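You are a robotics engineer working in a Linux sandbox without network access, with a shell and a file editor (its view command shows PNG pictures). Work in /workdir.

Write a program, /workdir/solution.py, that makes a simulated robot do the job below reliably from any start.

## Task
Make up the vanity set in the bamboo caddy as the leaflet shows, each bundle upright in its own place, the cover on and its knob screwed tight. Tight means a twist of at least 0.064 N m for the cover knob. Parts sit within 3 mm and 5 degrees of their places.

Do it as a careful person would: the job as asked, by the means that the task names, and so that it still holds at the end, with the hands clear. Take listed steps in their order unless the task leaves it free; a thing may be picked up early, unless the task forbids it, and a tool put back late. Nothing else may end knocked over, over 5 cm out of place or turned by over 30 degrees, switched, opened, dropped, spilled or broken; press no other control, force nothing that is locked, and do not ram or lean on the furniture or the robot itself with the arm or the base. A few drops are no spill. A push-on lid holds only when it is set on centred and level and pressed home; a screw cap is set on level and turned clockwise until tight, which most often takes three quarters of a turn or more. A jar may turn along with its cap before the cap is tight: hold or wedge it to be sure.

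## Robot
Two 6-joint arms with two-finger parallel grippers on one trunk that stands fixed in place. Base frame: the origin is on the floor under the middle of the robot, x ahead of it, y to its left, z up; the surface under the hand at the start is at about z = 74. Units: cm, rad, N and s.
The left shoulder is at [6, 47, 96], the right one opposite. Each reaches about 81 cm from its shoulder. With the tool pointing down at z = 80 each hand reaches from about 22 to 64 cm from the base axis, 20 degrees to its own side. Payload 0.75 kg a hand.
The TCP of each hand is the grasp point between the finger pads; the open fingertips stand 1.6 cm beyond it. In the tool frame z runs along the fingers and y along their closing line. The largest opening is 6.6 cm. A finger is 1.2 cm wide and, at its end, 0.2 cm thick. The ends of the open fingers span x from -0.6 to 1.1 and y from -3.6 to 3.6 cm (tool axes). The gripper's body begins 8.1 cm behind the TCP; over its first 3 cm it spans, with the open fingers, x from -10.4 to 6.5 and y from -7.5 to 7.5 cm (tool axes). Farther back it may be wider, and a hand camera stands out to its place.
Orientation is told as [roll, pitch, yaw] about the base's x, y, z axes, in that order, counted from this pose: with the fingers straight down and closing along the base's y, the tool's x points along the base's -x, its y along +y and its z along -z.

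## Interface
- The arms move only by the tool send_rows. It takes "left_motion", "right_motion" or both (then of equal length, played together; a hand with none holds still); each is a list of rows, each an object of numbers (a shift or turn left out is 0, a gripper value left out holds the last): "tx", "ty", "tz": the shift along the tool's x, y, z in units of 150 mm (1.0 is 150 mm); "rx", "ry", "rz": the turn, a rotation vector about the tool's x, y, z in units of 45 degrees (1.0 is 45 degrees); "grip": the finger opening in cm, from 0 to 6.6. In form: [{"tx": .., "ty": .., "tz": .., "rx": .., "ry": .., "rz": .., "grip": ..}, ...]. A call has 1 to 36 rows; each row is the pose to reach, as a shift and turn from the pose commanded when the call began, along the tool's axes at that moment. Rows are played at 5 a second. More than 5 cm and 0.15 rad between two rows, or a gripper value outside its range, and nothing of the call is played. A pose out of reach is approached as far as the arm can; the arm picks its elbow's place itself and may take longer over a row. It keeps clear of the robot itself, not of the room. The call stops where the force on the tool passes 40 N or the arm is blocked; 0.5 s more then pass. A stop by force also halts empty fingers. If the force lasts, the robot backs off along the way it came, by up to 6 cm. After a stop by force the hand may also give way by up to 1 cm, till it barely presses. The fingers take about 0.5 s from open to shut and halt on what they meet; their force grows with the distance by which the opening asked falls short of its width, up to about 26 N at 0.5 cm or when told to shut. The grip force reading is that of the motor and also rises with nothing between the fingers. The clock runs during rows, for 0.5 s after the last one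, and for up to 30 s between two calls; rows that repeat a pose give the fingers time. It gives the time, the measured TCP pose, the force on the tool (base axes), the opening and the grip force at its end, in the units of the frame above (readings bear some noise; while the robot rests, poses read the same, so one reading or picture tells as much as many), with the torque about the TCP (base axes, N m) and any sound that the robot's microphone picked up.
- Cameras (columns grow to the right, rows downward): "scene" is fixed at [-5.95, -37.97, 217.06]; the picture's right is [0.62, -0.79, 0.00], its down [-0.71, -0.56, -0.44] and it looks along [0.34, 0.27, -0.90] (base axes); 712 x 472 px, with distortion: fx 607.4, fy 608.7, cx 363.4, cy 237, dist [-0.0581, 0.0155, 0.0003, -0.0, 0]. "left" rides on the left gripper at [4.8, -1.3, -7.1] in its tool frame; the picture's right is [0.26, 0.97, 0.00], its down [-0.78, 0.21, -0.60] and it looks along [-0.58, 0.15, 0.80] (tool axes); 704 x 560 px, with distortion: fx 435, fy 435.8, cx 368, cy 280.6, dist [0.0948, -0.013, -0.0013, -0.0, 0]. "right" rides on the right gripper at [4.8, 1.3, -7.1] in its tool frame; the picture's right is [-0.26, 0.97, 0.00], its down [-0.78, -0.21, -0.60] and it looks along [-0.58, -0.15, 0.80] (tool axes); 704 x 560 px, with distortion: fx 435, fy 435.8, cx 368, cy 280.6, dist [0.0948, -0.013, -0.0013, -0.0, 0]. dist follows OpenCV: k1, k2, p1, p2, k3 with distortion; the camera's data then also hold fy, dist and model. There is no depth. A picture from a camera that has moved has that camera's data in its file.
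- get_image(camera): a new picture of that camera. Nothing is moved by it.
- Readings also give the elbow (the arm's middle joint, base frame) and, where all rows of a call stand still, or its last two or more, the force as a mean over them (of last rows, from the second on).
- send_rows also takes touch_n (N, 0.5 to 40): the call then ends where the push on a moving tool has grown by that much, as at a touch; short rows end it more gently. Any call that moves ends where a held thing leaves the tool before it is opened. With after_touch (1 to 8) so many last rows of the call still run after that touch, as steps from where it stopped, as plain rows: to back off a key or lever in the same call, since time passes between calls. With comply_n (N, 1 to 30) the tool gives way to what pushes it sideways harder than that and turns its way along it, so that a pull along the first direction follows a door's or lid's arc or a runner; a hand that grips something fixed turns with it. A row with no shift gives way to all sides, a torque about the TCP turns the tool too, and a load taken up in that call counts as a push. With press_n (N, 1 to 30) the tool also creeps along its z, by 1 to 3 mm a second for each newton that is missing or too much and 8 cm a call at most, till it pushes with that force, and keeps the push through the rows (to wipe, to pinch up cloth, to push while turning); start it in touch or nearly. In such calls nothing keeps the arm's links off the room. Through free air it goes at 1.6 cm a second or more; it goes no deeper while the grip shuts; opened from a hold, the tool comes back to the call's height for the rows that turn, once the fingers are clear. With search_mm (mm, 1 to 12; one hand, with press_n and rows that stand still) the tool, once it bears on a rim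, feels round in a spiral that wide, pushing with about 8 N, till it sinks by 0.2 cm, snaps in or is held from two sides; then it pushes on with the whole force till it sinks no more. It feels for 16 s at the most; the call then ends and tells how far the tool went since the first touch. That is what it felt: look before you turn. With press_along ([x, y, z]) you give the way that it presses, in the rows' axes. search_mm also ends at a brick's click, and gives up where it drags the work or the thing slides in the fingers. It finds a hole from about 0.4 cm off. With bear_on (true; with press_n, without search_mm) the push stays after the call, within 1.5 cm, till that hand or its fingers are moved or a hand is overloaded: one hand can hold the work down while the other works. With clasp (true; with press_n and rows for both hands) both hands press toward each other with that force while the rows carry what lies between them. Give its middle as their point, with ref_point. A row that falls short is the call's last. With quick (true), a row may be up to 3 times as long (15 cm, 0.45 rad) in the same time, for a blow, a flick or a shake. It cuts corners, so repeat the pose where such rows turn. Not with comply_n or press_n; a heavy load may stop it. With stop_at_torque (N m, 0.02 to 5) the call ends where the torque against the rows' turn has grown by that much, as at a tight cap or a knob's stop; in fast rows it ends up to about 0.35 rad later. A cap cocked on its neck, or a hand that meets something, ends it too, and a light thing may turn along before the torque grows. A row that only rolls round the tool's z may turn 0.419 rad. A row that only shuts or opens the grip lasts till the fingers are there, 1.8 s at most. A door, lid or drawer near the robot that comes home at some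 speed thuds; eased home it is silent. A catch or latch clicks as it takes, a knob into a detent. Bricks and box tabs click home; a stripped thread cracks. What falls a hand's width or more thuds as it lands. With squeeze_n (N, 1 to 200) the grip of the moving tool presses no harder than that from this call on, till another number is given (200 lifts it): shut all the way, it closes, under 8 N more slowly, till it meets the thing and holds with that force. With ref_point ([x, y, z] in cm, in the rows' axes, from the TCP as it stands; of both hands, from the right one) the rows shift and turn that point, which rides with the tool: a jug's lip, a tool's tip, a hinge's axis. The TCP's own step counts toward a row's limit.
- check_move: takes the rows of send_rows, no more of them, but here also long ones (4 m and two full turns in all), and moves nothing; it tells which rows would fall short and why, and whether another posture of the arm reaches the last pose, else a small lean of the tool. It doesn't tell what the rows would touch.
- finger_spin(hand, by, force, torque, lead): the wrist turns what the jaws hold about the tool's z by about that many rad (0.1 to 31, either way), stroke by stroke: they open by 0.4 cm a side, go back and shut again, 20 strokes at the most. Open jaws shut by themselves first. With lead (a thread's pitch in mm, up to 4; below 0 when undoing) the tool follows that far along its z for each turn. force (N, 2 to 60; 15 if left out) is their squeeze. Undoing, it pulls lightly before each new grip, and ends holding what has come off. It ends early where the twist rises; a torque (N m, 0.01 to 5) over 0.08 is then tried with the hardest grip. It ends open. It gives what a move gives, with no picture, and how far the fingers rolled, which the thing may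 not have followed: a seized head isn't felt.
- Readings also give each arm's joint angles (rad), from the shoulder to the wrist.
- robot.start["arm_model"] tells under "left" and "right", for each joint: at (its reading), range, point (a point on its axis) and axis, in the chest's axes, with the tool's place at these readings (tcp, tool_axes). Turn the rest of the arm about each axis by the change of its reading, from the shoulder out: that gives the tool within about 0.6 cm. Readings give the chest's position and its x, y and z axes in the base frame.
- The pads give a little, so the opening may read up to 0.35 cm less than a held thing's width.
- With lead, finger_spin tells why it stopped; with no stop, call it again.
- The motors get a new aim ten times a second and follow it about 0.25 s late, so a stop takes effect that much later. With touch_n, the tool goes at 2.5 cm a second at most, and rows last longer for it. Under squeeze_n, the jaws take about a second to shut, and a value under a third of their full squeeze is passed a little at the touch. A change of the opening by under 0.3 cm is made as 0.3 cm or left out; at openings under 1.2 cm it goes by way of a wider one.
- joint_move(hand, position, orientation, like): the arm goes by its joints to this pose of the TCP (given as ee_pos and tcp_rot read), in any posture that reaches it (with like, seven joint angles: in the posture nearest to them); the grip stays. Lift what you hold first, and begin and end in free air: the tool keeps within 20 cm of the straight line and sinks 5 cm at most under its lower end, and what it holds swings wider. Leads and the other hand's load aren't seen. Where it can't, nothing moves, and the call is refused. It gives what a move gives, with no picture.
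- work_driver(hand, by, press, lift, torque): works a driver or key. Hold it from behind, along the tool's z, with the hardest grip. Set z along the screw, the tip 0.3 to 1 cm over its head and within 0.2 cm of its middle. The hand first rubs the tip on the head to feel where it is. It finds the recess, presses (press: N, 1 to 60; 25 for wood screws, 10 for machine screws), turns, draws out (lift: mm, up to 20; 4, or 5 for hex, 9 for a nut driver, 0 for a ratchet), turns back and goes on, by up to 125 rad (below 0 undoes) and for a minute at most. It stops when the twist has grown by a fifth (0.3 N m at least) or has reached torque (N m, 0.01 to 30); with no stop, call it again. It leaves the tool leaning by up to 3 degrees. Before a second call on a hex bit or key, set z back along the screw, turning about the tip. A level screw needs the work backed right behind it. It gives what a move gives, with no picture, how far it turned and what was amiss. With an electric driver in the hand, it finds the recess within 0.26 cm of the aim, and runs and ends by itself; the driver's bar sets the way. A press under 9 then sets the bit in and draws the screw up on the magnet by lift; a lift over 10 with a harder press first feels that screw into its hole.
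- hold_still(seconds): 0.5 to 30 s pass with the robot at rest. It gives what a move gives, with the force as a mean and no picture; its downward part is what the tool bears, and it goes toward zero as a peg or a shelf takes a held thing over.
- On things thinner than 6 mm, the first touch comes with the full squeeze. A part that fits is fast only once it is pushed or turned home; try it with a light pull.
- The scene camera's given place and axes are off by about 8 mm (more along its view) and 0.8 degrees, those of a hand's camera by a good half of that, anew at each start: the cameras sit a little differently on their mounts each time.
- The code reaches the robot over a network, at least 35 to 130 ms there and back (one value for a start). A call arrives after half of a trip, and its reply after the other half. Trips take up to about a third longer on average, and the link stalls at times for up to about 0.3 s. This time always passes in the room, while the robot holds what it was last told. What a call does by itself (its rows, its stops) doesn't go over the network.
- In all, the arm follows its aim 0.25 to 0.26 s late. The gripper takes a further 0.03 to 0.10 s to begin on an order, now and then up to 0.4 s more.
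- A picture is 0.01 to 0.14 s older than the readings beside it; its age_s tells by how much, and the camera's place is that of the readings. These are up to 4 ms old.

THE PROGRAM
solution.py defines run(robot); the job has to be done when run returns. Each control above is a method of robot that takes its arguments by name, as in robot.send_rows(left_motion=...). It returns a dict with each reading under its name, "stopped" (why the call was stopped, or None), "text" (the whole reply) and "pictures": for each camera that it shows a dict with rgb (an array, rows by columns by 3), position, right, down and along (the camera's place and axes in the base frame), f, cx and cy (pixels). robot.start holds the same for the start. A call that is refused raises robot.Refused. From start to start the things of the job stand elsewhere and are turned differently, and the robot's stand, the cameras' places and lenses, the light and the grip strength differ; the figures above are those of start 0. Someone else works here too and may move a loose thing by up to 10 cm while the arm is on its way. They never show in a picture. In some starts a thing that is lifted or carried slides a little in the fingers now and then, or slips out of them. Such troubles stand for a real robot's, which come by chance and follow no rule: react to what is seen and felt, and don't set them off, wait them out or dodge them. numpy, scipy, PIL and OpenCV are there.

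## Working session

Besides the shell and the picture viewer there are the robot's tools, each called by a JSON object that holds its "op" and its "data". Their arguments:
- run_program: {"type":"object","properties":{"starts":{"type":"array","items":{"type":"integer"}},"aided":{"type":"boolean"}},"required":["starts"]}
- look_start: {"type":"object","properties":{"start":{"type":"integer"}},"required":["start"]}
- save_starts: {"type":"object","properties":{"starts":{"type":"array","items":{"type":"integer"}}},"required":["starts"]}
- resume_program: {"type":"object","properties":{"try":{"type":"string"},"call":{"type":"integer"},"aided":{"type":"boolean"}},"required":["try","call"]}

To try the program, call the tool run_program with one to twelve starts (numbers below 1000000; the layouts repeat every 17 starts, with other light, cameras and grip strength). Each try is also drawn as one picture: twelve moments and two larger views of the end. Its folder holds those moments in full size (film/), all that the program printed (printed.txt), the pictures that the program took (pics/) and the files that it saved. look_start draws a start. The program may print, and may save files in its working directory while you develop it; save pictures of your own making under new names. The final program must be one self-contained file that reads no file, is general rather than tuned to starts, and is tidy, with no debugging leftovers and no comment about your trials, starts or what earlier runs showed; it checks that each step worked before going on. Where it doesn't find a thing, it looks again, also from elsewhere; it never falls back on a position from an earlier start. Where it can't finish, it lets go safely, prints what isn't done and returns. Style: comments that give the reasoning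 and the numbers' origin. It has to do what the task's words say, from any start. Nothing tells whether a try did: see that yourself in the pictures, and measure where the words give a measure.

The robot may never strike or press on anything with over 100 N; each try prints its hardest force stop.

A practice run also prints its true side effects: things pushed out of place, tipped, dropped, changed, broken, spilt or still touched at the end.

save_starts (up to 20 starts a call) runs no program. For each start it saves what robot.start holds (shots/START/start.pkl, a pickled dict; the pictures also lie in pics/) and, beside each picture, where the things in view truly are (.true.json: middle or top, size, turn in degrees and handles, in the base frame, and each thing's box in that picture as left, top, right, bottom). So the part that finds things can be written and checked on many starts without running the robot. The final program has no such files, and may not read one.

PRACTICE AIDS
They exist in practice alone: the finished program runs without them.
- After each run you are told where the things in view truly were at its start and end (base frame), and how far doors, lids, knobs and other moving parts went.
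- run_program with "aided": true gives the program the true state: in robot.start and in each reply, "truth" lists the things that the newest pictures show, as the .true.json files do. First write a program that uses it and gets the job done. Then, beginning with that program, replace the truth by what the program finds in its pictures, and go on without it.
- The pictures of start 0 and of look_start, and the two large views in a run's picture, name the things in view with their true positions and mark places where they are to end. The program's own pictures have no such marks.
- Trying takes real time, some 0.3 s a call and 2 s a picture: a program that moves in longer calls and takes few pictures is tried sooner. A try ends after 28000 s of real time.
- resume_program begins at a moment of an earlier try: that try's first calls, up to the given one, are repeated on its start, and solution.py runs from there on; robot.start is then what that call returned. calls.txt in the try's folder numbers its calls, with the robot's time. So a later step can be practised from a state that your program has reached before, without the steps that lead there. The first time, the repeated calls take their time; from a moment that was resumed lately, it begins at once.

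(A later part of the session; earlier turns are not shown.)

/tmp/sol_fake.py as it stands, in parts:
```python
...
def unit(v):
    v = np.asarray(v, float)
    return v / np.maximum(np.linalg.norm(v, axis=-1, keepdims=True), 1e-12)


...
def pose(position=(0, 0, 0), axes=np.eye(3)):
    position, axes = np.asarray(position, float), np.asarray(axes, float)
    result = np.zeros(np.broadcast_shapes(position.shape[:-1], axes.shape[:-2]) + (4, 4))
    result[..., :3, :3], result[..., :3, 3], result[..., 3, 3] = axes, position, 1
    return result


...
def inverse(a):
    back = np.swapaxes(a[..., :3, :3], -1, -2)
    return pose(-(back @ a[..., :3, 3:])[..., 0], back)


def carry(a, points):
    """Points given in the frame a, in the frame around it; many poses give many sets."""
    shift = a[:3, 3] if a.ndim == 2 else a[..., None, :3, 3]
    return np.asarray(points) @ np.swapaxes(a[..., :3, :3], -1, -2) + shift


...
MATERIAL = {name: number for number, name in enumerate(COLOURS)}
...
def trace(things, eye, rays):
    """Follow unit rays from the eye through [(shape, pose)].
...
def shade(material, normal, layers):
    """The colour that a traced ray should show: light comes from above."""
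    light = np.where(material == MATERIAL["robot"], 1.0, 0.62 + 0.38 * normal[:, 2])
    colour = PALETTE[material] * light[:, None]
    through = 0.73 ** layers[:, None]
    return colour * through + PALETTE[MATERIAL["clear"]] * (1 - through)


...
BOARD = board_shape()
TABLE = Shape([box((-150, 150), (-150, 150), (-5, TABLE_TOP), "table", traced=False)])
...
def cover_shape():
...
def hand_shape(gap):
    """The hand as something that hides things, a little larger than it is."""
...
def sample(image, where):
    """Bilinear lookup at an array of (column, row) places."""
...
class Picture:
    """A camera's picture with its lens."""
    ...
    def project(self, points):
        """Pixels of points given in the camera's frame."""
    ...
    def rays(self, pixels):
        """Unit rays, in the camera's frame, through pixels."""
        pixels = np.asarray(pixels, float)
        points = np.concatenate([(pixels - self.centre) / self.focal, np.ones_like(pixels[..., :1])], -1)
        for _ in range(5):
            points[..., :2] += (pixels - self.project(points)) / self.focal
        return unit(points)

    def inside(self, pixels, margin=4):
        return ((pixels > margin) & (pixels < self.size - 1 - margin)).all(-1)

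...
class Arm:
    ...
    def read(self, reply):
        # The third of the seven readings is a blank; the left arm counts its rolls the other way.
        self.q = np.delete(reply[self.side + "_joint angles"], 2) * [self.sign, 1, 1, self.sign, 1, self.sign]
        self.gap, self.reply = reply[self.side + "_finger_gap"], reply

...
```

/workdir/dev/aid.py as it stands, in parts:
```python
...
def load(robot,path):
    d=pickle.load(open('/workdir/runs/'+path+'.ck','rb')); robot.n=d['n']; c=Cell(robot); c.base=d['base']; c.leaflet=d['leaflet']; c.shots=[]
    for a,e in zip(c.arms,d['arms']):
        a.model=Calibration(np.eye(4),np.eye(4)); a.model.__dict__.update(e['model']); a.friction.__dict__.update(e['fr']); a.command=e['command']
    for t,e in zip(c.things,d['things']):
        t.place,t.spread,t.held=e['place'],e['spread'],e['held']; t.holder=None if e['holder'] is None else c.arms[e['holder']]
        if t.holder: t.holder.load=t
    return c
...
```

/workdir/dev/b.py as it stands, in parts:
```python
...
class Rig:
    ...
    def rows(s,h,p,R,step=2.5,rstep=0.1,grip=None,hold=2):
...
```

View /tmp/s.png

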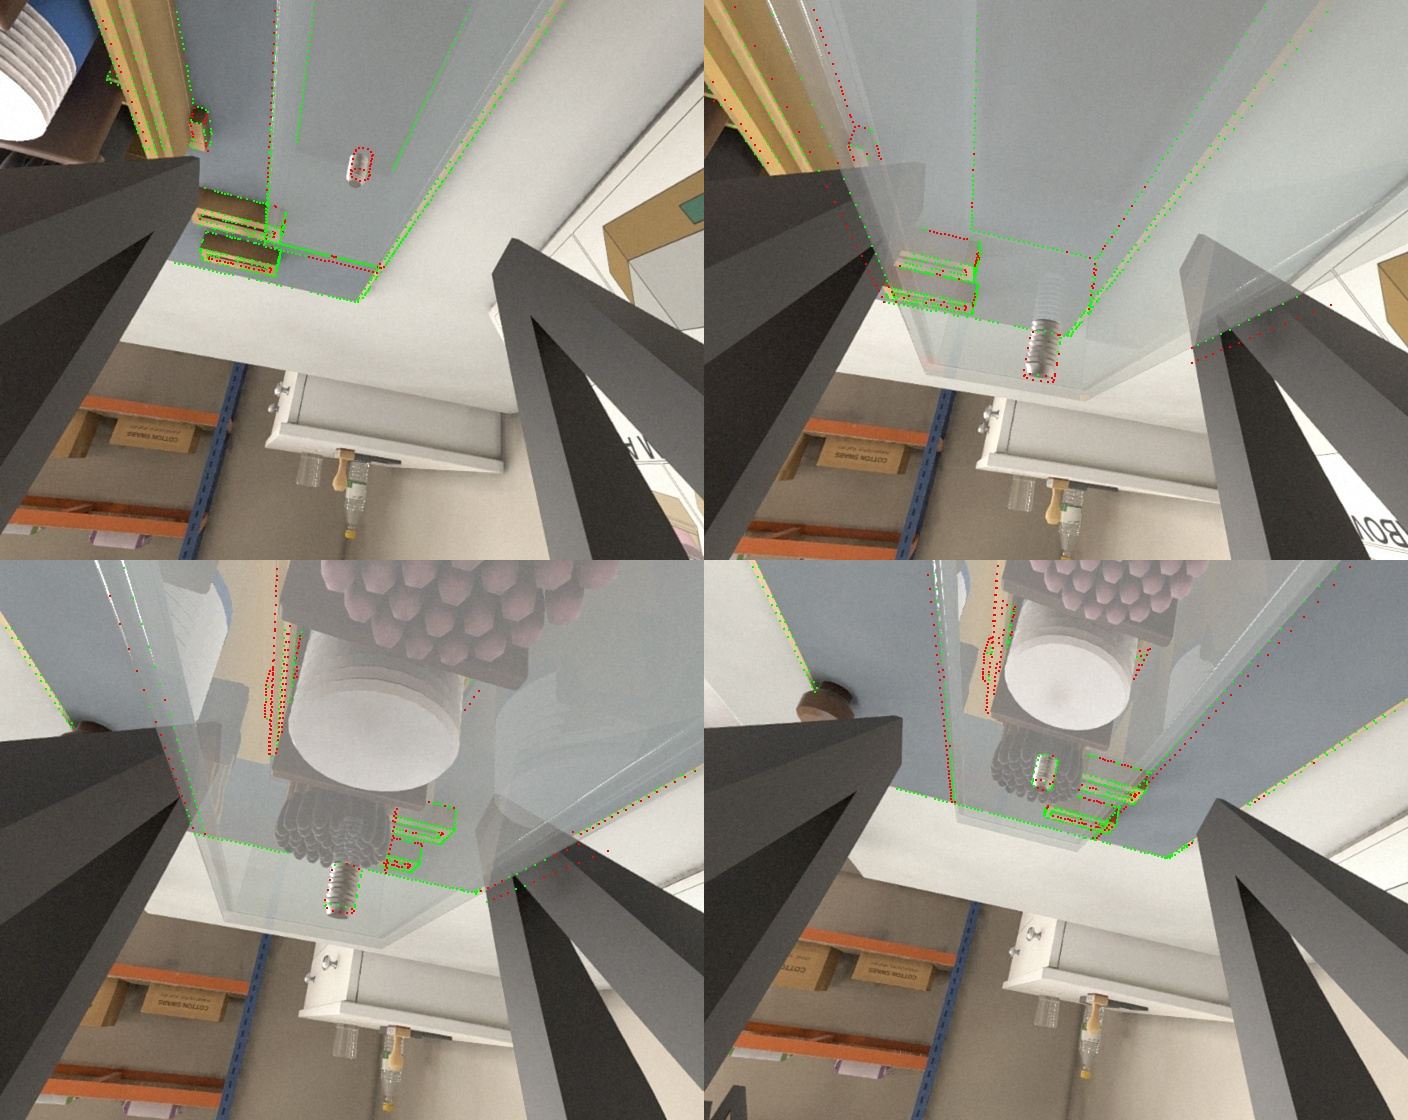

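```bash
cd /workdir && cat > dev/cmp.py <<'EOF'
import sys,pickle,glob,json; import numpy as np
G={}; exec(compile(''.join(open(f).read() for f in sorted(glob.glob('/workdir/src/*.py')))+open('/workdir/dev/aid.py').read(),'src','exec'),G); globals().update(G)
def pic_of(s):
    f,c,d=s['lens']; return Picture(dict(rgb=s['rgb'],f=f[0],fy=f[1],cx=c[0],cy=c[1],dist=d,right=[1,0,0],down=[0,1,0],along=[0,0,1],position=[0,0,0]))
def shots(run): return pickle.load(open(glob.glob(f'/workdir/runs/{run}*/shots.pkl')[0],'rb'))
def render(pic,cam,things):
    u,v=np.meshgrid(np.arange(pic.size[0]),np.arange(pic.size[1])); r=pic.rays(np.stack([u,v],-1).reshape(-1,2))@cam[:3,:3].T
    d,m,n,l,o=trace(things,cam[:3,3],r); return shade(m,n,l).reshape(*u.shape,3).astype(np.uint8)
def wire(im,pic,cam,shape,place,col=(255,0,0),k=1,o=(0,0),solids=None):
    for s in (solids or shape.solids):
        for a,b,*_ in s.edges:
            P=carry(inverse(cam)@place,np.linspace(s.points[a],s.points[b],16)); P=P[P[:,2]>1]
            if len(P)>1: cv2.polylines(im,[np.round(((pic.project(P)-o+.5)*k-.5)*16).astype(np.int32)],False,col,1,cv2.LINE_AA,4)
def sheet(ims,cols,out='/tmp/s.png',scale=1):
    ims=[cv2.resize(np.clip(i,0,255).astype(np.uint8),None,fx=scale,fy=scale,interpolation=cv2.INTER_AREA) for i in ims]
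    h=max(i.shape[0] for i in ims); w=max(i.shape[1] for i in ims); W=np.zeros((h*((len(ims)+cols-1)//cols),w*cols,3),np.uint8)
    for k,i in enumerate(ims): W[k//cols*h:k//cols*h+i.shape[0],k%cols*w:k%cols*w+i.shape[1]]=i if i.ndim==3 else i[...,None]
    cv2.imwrite(out,W[...,::-1])
def stretch(im,lo=2,hi=98):
    im=cv2.GaussianBlur(im.astype(np.float32),(0,0),.8); a,b=np.percentile(im,[lo,hi]); return np.clip((im-a)/(b-a)*255,0,255).astype(np.uint8)
EOF
cat > /tmp/a.py <<'EOF'
exec(open('/workdir/dev/cmp.py').read())
S=shots('008'); cov=cover_shape(); P=pose((-0.05,10.5,3.0)); ims=[]
for s in S[:12]:
    pic=pic_of(s); uv=pic.project(carry(inverse(s['camera'])@P,cov.corners)); 
    if pic.inside(uv).mean()<.8: continue
    x0,y0=np.maximum(uv.min(0)-15,0).astype(int); x1,y1=(uv.max(0)+15).astype(int); k=740/max(x1-x0,y1-y0)
    im=cv2.resize(stretch(s['rgb'][y0:y1,x0:x1],10,85),None,fx=k,fy=k,interpolation=cv2.INTER_CUBIC); b=im.copy(); wire(b,pic,s['camera'],cov,P,k=k,o=(x0,y0)); ims+=[im,b]
    print(s['camera'][:3,3])
sheet(ims[:4],2)
EOF
python3 /tmp/a.py
```

```text
[-16.3  -14.02  28.33]
[-15.63  -3.36  33.81]
[  3.23 -17.61  24.  ]
[ -7.07 -18.1   18.69]
[ 12.25 -11.96  30.33]
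[20.9   1.06 26.5 ]
[22.58 11.36 18.34]
```

View /tmp/s.png

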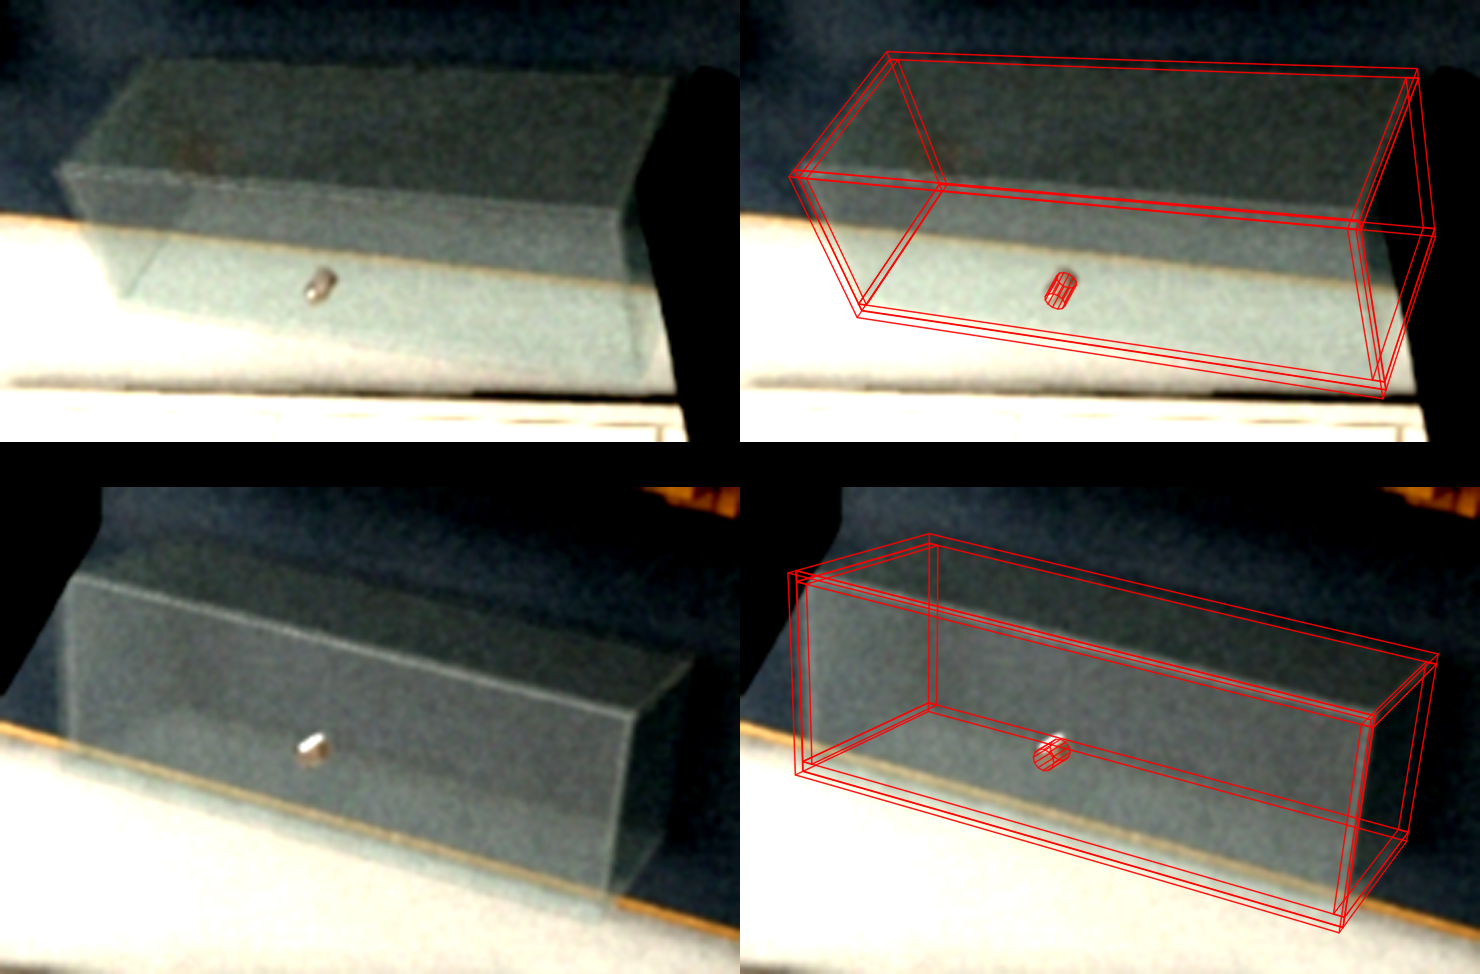

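```bash
cd /workdir && cat > /tmp/a.py <<'EOF'
exec(open('/workdir/dev/cmp.py').read())
S=shots('009'); cov=cover_shape(); P=pose((-0.05,10.5,3.0)); ims=[]
c=[]
for s in S[:36]:
    pic=pic_of(s); Q=carry(inverse(s['camera'])@P,cov.corners); uv=pic.project(Q); f=(pic.inside(uv)&(Q[:,2]>2)).mean()
    if f>.25: print(s['tag'],round(f,2),s['camera'][:3,3],Q[:,2].mean()); c.append(s)
for s in c:
    if s['tag'] in sys.argv:
        pic=pic_of(s); im=stretch(s['rgb'],15,75); b=im.copy(); wire(b,pic,s['camera'],cov,P); ims+=[im,b]
if ims: sheet(ims,2)
EOF
python3 /tmp/a.py v035 v034
```

```text
v022 0.69 [-5.63 -0.79 20.98] 17.205411388640535
v023 0.31 [-5.58 -1.03 16.58] 14.032160820901684
v024 0.31 [-5.55 -0.9  12.24] 10.836949769683361
v025 0.31 [-5.4  -0.89 12.34] 10.866461701263773
v026 0.38 [-6.16 -1.12 17.36] 14.957009768733958
v030 0.31 [-1.74 -0.73 19.37] 11.526753036852018
v034 0.31 [-3.29 -0.61 15.85] 10.773122637941354
v035 0.69 [-11.49   9.2   15.16] 14.791648384711024
v036 0.69 [-10.23   9.6   11.88] 12.279565338586123
```

View /tmp/s.png

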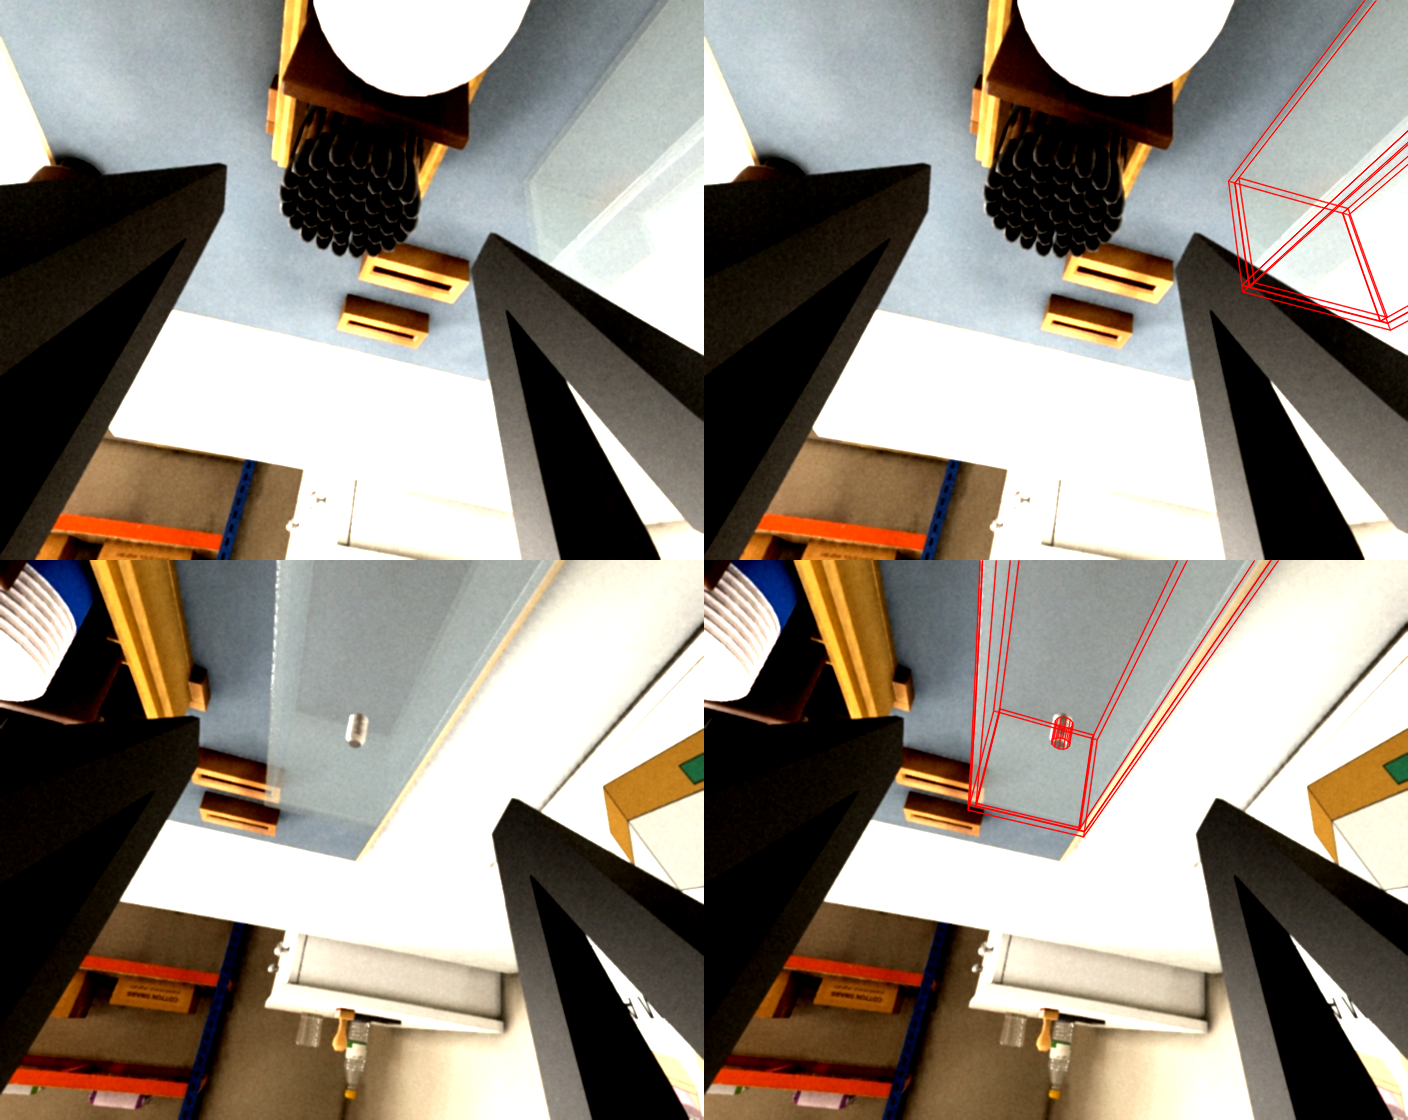

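```bash
cd /workdir && cat > /tmp/a.py <<'EOF'
exec(open('/workdir/dev/cmp.py').read())
from scipy.optimize import least_squares
S=shots('008')+[s for s in shots('009') if s['tag']<'v037']; P=pose((-0.05,10.5,0))
import itertools
H=np.array([8.1,2.9]); rows=[]; strips=[]
corn=lambda sx,sy,sz:np.array([sx*8.1,sy*2.9,6.0*(sz>0)])
for s in S:
    pic=pic_of(s); cam=s['camera']; eye=carry(inverse(P),cam[:3,3])
    hands=[(hand_shape(g),t) for g,t in zip(s['gaps'],s['tools'])]
    for ax in range(3):
        o=[a for a in range(3) if a!=ax]
        for s1,s2 in itertools.product((-1,1),(-1,1)):
            e=np.zeros((2,3)); e[:,o[0]]=s1; e[:,o[1]]=s2; e[:,ax]=(-1,1)
            a,b=corn(*e[0]),corn(*e[1]); f1=(eye-a)[o[0]]*s1>0; f2=(eye-a)[o[1]]*s2>0
            pts=np.linspace(a,b,60)[5:-5]; ray=unit(pts-eye); n=unit(np.cross(ray,b-a)); out=np.zeros(3); out[o[0]]=s1; out[o[1]]=s2
            if f1==f2: continue
            n*=np.sign(n@out)[:,None]
            offs=np.arange(-.8,.5,.02); Q=pts[:,None]+n[:,None]*offs[:,None]; C=carry(inverse(cam)@P,Q); uv=pic.project(C)
            ok=(pic.inside(uv)&(C[...,2]>2)).all(1)
            for k in (0,len(offs)//2,-1):
                d,m,_,l,ow=trace([(TABLE,np.eye(4)),(BOARD,np.eye(4))]+hands,cam[:3,3],unit(carry(P,Q[:,k])-cam[:3,3])); ok&=m==MATERIAL['mat']
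            if ok.sum()<12: continue
            pr=np.median(sample(pic.rgb,uv[ok]).mean(-1),0); pr=np.log(pr/pr[-12:].mean())
            g=np.gradient(cv2.GaussianBlur(pr[None],(0,0),1.5)[0]); k=np.argmin(g[10:-8])+10
            print(s['tag'],'ax',ax,s1,s2,'n',ok.sum(),'normal',n[ok].mean(0),'step at %.2f'%offs[k],'height %.2f'%(pr[max(k-12,0):k-4].mean()),'dist %.0f'%C[ok][...,2].mean(),' '.join('%d'%(100*v) for v in pr[::3]))
            rows.append((e[0],ax,n[ok].mean(0),offs[k]))
EOF
python3 /tmp/a.py
```

```text
cal ax 0 -1 -1 n 50 normal [ 0.   -0.8  -0.61] step at -0.22 height 0.07 dist 39 7 7 7 7 7 6 6 7 7 6 1 0 0 -1 -2 -2 0 0 0 0 0 0
cal ax 2 1 -1 n 50 normal [ 0.66 -0.75  0.  ] step at -0.18 height 0.11 dist 41 8 7 7 7 7 8 9 10 10 10 8 5 4 3 1 0 0 0 0 0 0 0
cal ax 0 -1 -1 n 50 normal [ 0.   -0.95 -0.31] step at -0.26 height 0.02 dist 38 2 2 1 2 2 2 1 2 2 0 -3 -3 -3 -4 -5 -4 -3 -1 0 0 0 0
cal ax 1 -1 -1 n 50 normal [-0.98  0.   -0.22] step at -0.06 height 0.06 dist 37 8 8 8 8 8 8 9 9 8 6 5 6 4 0 0 0 -1 0 0 0 0 0
cal ax 1 1 1 n 18 normal [0.76 0.   0.65] step at -0.10 height 0.12 dist 36 17 17 18 19 22 23 22 18 14 11 10 8 2 0 0 0 0 0 0 0 0 0
cal ax 2 -1 1 n 31 normal [-0.91  0.41  0.  ] step at -0.06 height 0.09 dist 37 3 3 3 3 2 3 3 4 6 8 9 7 4 0 -1 0 0 -1 -1 0 0 0
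cal ax 2 1 -1 n 29 normal [ 0.42 -0.91  0.  ] step at -0.02 height 0.01 dist 38 2 2 2 1 1 2 2 3 3 1 0 1 1 0 -1 -1 -1 -1 -1 0 0 1
cal ax 0 -1 -1 n 50 normal [ 0.   -0.69 -0.72] step at -0.20 height 0.09 dist 33 9 9 9 9 9 8 8 8 9 9 5 0 0 -2 -3 -2 -2 0 0 0 0 0
cal ax 2 -1 -1 n 50 normal [-0.91 -0.41  0.  ] step at -0.08 height 0.18 dist 30 16 16 16 17 16 18 21 19 18 18 17 12 6 0 -1 -1 -1 -1 -1 0 1 0
cal ax 2 1 -1 n 50 normal [ 0.98 -0.19  0.  ] step at 0.04 height 0.19 dist 33 13 13 14 14 16 16 17 18 19 19 20 19 18 15 8 0 0 -1 -1 0 0 0
cal ax 2 1 -1 n 37 normal [ 0.86 -0.51  0.  ] step at -0.10 height 0.15 dist 34 10 9 10 10 10 10 11 12 14 16 16 13 8 4 1 -1 -1 0 0 0 0 0
cal ax 0 -1 -1 n 42 normal [ 0.   -0.91 -0.41] step at -0.24 height 0.01 dist 27 2 2 2 2 2 1 1 0 1 0 -6 -6 -5 -5 -7 -5 -3 -2 0 0 0 0
cal ax 1 1 1 n 26 normal [0.62 0.   0.79] step at -0.44 height 0.15 dist 27 12 12 14 15 16 14 10 6 4 4 2 -2 -2 -2 -2 -2 -1 -1 0 0 0 0
cal ax 2 1 -1 n 50 normal [ 0.43 -0.9   0.  ] step at -0.26 height 0.08 dist 30 9 9 8 9 9 8 7 8 8 5 3 3 3 3 0 0 0 0 0 0 0 0
cal ax 0 -1 -1 n 50 normal [ 0.   -0.93 -0.38] step at -0.24 height 0.02 dist 28 3 3 3 3 3 2 2 2 2 1 -5 -6 -5 -6 -8 -6 -4 -2 -1 0 0 0
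cal ax 1 -1 1 n 26 normal [-0.95  0.    0.32] step at -0.14 height 0.26 dist 23 20 20 21 21 21 25 27 27 27 25 17 8 -1 -1 -1 -1 0 0 0 0 0 0
cal ax 2 -1 -1 n 50 normal [-0.84 -0.55  0.  ] step at -0.04 height 0.12 dist 26 12 12 13 13 13 15 16 14 12 13 12 8 7 0 -3 -1 -1 -1 -1 0 0 1
cal ax 2 1 -1 n 42 normal [ 0.81 -0.59  0.  ] step at 0.04 height 0.06 dist 25 5 5 5 5 5 5 5 8 9 8 9 6 3 5 2 -1 0 0 0 0 0 0
cal ax 0 -1 -1 n 45 normal [ 0.   -0.84 -0.54] step at -0.14 height 0.05 dist 38 5 4 3 4 4 4 4 4 5 4 3 0 -1 -1 -1 -2 -2 -1 0 0 0 1
cal ax 1 -1 1 n 19 normal [-0.77  0.    0.64] step at -0.24 height 0.41 dist 38 44 44 45 46 46 45 43 39 35 30 24 18 14 12 11 9 10 4 1 1 -1 -1
cal ax 2 -1 -1 n 50 normal [-0.69 -0.72  0.  ] step at -0.08 height 0.11 dist 39 10 11 12 13 14 14 14 13 12 11 9 8 5 2 0 0 0 1 0 0 0 0
cal ax 0 -1 -1 n 50 normal [ 0.   -0.83 -0.56] step at -0.18 height 0.07 dist 35 8 8 8 8 8 7 7 7 7 4 2 0 -1 -3 -4 -3 -3 -2 -1 0 0 1
cal ax 1 -1 1 n 17 normal [-0.88  0.    0.48] step at -0.20 height 0.25 dist 35 24 24 25 26 28 29 27 25 21 16 9 1 0 0 0 -1 0 0 0 0 0 0
cal ax 2 -1 -1 n 50 normal [-0.84 -0.54  0.  ] step at -0.12 height 0.16 dist 36 15 15 14 14 16 17 17 16 16 15 13 9 5 1 0 0 0 0 0 0 0 1
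cal ax 0 -1 -1 n 48 normal [ 0.   -0.97 -0.24] step at -0.22 height 0.04 dist 34 4 3 3 3 3 4 3 3 2 1 0 -1 -1 -2 -3 -3 -2 -1 -1 0 0 0
cal ax 1 -1 1 n 41 normal [-0.58  0.    0.82] step at -0.24 height 0.18 dist 36 25 25 26 25 24 21 19 17 14 10 4 0 -2 -2 -3 -2 0 1 0 0 0 0
cal ax 1 1 -1 n 50 normal [ 0.9   0.   -0.44] step at 0.04 height 0.11 dist 30 20 19 18 17 17 17 18 17 16 17 14 10 8 7 3 0 0 0 0 0 0 0
cal ax 2 -1 -1 n 50 normal [-0.22 -0.98  0.  ] step at -0.04 height 0.13 dist 38 27 24 21 18 18 17 17 16 15 14 12 10 8 5 3 2 0 0 0 0 0 0
cal ax 0 -1 -1 n 43 normal [ 0.   -0.9  -0.44] step at -0.24 height 0.03 dist 29 4 4 4 3 4 3 3 3 2 0 -3 -4 -5 -6 -8 -6 -5 -3 -1 0 0 1
cal ax 1 -1 1 n 25 normal [-0.72  0.    0.69] step at -0.22 height 0.07 dist 28 16 16 16 16 15 13 10 6 3 0 -10 -13 -16 -19 -23 -29 -21 -17 -16 -15 7 19
cal ax 2 -1 -1 n 50 normal [-0.56 -0.83  0.  ] step at -0.36 height 0.15 dist 31 13 13 13 13 14 15 14 13 9 9 7 7 4 2 0 0 -1 0 0 0 0 0
cal ax 0 -1 -1 n 49 normal [ 0.   -0.7  -0.71] step at -0.18 height 0.05 dist 24 6 6 6 6 5 5 5 5 5 4 3 -1 -3 -4 -4 -4 -2 -1 -1 0 0 0
cal ax 2 -1 -1 n 28 normal [-0.5  -0.87  0.  ] step at -0.04 height 0.10 dist 31 17 16 16 17 17 17 16 13 12 11 10 8 6 2 0 0 0 0 0 0 0 0
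cal ax 0 -1 1 n 50 normal [ 0.   -0.96  0.29] step at -0.12 height 0.37 dist 24 33 34 34 33 32 33 34 37 38 36 31 23 14 5 4 3 2 2 1 1 -1 0
cal ax 0 1 1 n 45 normal [0.   0.99 0.16] step at -0.04 height 0.23 dist 22 21 19 19 19 19 19 20 22 22 23 23 23 17 4 0 0 1 0 0 0 0 0
cal ax 1 -1 1 n 50 normal [-0.37  0.    0.93] step at -0.24 height 0.22 dist 29 28 29 30 28 26 23 22 22 19 13 5 0 0 0 0 -1 0 0 0 0 0 0
cal ax 2 1 -1 n 50 normal [ 0.25 -0.97  0.  ] step at 0.02 height 0.12 dist 19 15 16 16 16 16 16 16 14 11 9 11 12 11 9 4 1 1 2 0 0 0 0
v004 ax 0 -1 -1 n 23 normal [ 0.   -0.95 -0.31] step at -0.26 height 0.09 dist 19 11 11 10 10 9 9 9 7 9 5 0 0 0 -2 -4 -3 -1 0 0 0 0 -1
v005 ax 0 -1 -1 n 19 normal [ 0.   -0.9  -0.43] step at -0.24 height 0.02 dist 19 4 3 3 3 3 2 2 1 2 0 -6 -6 -5 -4 -7 -5 -2 -1 0 0 0 0
v006 ax 0 -1 -1 n 20 normal [ 0.   -0.88 -0.47] step at -0.28 height 0.02 dist 18 5 4 3 3 3 2 2 2 2 -3 -6 -4 -3 -7 -6 -4 -2 0 0 0 0 0
v007 ax 0 -1 -1 n 22 normal [ 0.   -0.94 -0.35] step at -0.30 height 0.07 dist 17 9 10 9 8 8 8 7 6 5 -1 -2 0 -1 -5 -2 -2 -1 0 0 0 0 -1
v008 ax 0 -1 -1 n 21 normal [ 0.   -0.94 -0.35] step at -0.26 height 0.09 dist 16 12 12 11 11 11 10 9 8 9 4 0 0 2 -2 -5 -1 0 0 0 0 0 0
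v009 ax 0 -1 -1 n 20 normal [ 0.   -0.92 -0.4 ] step at -0.30 height 0.09 dist 14 11 12 11 11 11 9 9 9 9 0 0 0 -1 -5 -3 0 1 1 0 0 0 -1
v010 ax 0 -1 -1 n 22 normal [ 0.   -0.95 -0.32] step at -0.28 height 0.06 dist 18 8 7 8 8 7 7 4 6 6 -1 -1 -1 -2 -6 -5 -3 -2 0 0 0 -1 0
v004 ax 0 -1 -1 n 25 normal [ 0.   -0.94 -0.35] step at -0.28 height 0.07 dist 18 8 7 8 8 8 7 6 6 6 0 -1 -2 0 -2 -2 -1 0 1 0 0 0 0
v005 ax 0 -1 -1 n 25 normal [ 0.   -0.89 -0.45] step at -0.26 height 0.01 dist 18 3 4 2 3 3 2 1 0 3 -3 -6 -5 -4 -6 -4 -3 -1 -1 0 0 0 0
v006 ax 0 -1 -1 n 24 normal [ 0.   -0.87 -0.49] step at -0.26 height 0.03 dist 18 5 4 5 4 3 3 2 2 4 -1 -5 -4 -3 -7 -5 -2 0 -1 0 0 0 0
v007 ax 0 -1 -1 n 23 normal [ 0.   -0.93 -0.38] step at -0.28 height 0.08 dist 16 9 9 9 9 9 8 7 6 8 0 -1 0 0 -5 -3 0 0 0 0 0 0 -1
v008 ax 0 -1 -1 n 22 normal [ 0.   -0.92 -0.38] step at -0.20 height 0.09 dist 15 11 11 11 11 11 11 10 9 7 9 3 0 -1 1 -3 -4 -1 0 0 1 0 -1
v009 ax 0 -1 -1 n 19 normal [ 0.   -0.9  -0.44] step at -0.14 height 0.12 dist 13 13 13 14 14 14 13 13 12 11 10 12 4 1 1 0 -4 -4 -1 0 0 0 1
v010 ax 0 -1 -1 n 21 normal [ 0.   -0.94 -0.34] step at -0.18 height 0.08 dist 17 11 10 10 10 10 10 9 8 8 9 6 1 0 0 0 -3 -2 0 0 1 0 0
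v014 ax 0 -1 -1 n 16 normal [ 0.   -0.94 -0.35] step at -0.20 height 0.08 dist 20 10 10 10 9 8 9 9 7 7 9 3 -2 -1 -1 -5 -8 -5 -1 -1 0 0 1
v014 ax 2 -1 -1 n 33 normal [-0.73 -0.69  0.  ] step at -0.02 height 0.13 dist 20 14 15 14 14 14 15 19 16 13 15 13 10 10 6 -1 -1 0 0 0 0 0 0
v015 ax 0 -1 -1 n 17 normal [ 0.   -0.92 -0.39] step at -0.18 height 0.11 dist 16 14 14 14 13 12 12 12 11 10 11 11 0 0 0 0 -7 -4 -3 -1 0 0 1
v016 ax 0 -1 -1 n 18 normal [ 0.   -0.88 -0.47] step at -0.18 height 0.16 dist 13 19 20 18 17 17 18 17 16 15 15 15 3 3 4 -2 -4 -3 0 0 0 0 0
v017 ax 0 -1 -1 n 18 normal [ 0.   -0.87 -0.49] step at -0.18 height 0.16 dist 13 19 18 19 19 18 18 18 17 15 15 16 3 3 4 -1 -4 -3 0 0 0 0 0
v018 ax 0 -1 -1 n 17 normal [ 0.   -0.92 -0.38] step at -0.20 height 0.10 dist 17 12 13 12 12 12 10 10 10 9 11 6 0 0 0 -1 -7 -5 -2 0 0 0 0
v019 ax 1 -1 -1 n 17 normal [-0.88  0.   -0.47] step at -0.30 height 0.05 dist 18 7 7 6 6 6 5 4 5 8 1 0 0 3 0 0 0 0 0 0 0 0 0
v019 ax 2 -1 1 n 39 normal [-0.48  0.88  0.  ] step at -0.32 height -0.04 dist 17 -6 -7 -6 -5 -6 -5 -1 4 1 -1 -2 -1 4 -1 -2 0 0 0 0 0 0 0
v020 ax 1 -1 -1 n 12 normal [-0.86  0.   -0.51] step at -0.24 height 0.07 dist 15 10 9 9 8 8 7 6 7 7 7 1 1 2 1 -1 -1 0 0 0 0 0 0
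v020 ax 2 -1 1 n 37 normal [-0.43  0.9   0.  ] step at -0.04 height 0.00 dist 14 -5 -5 -3 -2 -3 -2 -1 2 7 1 -1 1 6 -2 -1 -1 0 -1 0 0 0 0
v021 ax 2 -1 1 n 34 normal [-0.38  0.92  0.  ] step at -0.04 height 0.06 dist 12 3 4 4 6 7 6 7 10 5 6 6 6 7 -2 -2 -1 0 0 -1 0 0 0
v022 ax 0 -1 -1 n 32 normal [ 0.   -0.93 -0.37] step at -0.20 height 0.08 dist 22 10 9 9 8 9 8 8 8 7 8 4 -1 -1 1 -1 -3 -2 0 0 0 0 0
v023 ax 0 -1 -1 n 36 normal [ 0.   -0.89 -0.46] step at -0.18 height 0.10 dist 18 13 13 13 12 12 11 11 9 9 10 9 0 0 2 -2 -4 -2 0 0 0 0 0
v024 ax 0 -1 -1 n 24 normal [ 0.   -0.82 -0.57] step at -0.18 height 0.18 dist 15 21 21 21 20 20 18 18 18 16 16 18 5 4 5 -1 -3 0 1 0 0 0 -1
v025 ax 0 -1 -1 n 24 normal [ 0.   -0.82 -0.57] step at -0.18 height 0.17 dist 14 21 20 20 20 19 19 18 17 16 16 18 4 5 6 -3 -2 0 0 1 1 0 0
v026 ax 0 -1 -1 n 34 normal [ 0.   -0.89 -0.45] step at -0.20 height 0.09 dist 18 12 11 11 11 10 10 10 9 8 9 4 -2 0 1 -4 -5 -2 0 0 0 0 0
v030 ax 1 1 1 n 23 normal [0.81 0.   0.59] step at -0.12 height 0.11 dist 17 11 10 11 11 16 17 17 17 13 9 8 5 0 0 0 0 -1 0 0 0 0 0
v030 ax 2 1 -1 n 50 normal [ 0.65 -0.76  0.  ] step at -0.18 height 0.06 dist 18 3 3 2 3 3 3 3 5 6 6 5 1 1 2 3 1 0 0 0 0 0 0
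v031 ax 2 1 -1 n 50 normal [ 0.66 -0.75  0.  ] step at -0.16 height 0.06 dist 16 2 3 3 3 4 3 4 6 6 7 8 2 1 1 3 0 0 0 0 0 0 0
v032 ax 0 -1 -1 n 12 normal [ 0.   -0.82 -0.57] step at -0.18 height 0.14 dist 14 17 16 16 17 15 16 15 14 14 13 14 4 2 5 -2 -1 -1 1 0 0 0 -1
v032 ax 2 1 -1 n 34 normal [ 0.65 -0.76  0.  ] step at -0.18 height 0.09 dist 15 4 5 5 4 5 6 7 8 8 8 7 2 3 2 0 0 0 0 0 0 0 0
v033 ax 0 -1 -1 n 12 normal [ 0.   -0.82 -0.58] step at -0.18 height 0.15 dist 14 18 17 17 18 17 16 16 16 14 14 16 4 4 5 -1 -2 0 0 0 0 0 0
v033 ax 2 1 -1 n 23 normal [ 0.65 -0.76  0.  ] step at -0.22 height 0.08 dist 15 4 5 6 5 5 5 8 8 9 9 3 2 2 2 0 -1 0 0 0 0 0 0
v034 ax 0 -1 -1 n 20 normal [ 0.   -0.89 -0.46] step at -0.20 height 0.12 dist 16 14 14 15 14 13 13 13 12 11 12 9 1 2 3 1 -5 -1 0 0 0 1 0
v034 ax 2 1 -1 n 29 normal [ 0.59 -0.81  0.  ] step at -0.18 height 0.05 dist 18 2 2 3 2 1 3 3 5 6 6 4 1 0 1 0 0 -1 0 0 0 0 0
v035 ax 0 -1 1 n 29 normal [ 0.   -0.99  0.17] step at -0.02 height 0.23 dist 14 17 17 17 18 18 19 20 20 23 23 23 21 28 13 2 0 0 1 1 1 0 -1
v035 ax 1 1 1 n 46 normal [0.42 0.   0.91] step at -0.48 height 0.08 dist 22 6 6 8 8 5 4 1 0 0 0 0 0 0 0 0 0 0 0 0 0 0 0
v036 ax 0 -1 1 n 20 normal [ 0.   -0.95  0.32] step at -0.04 height 0.29 dist 9 29 28 28 28 28 28 28 30 30 30 28 23 24 3 4 1 0 0 0 0 0 0
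```

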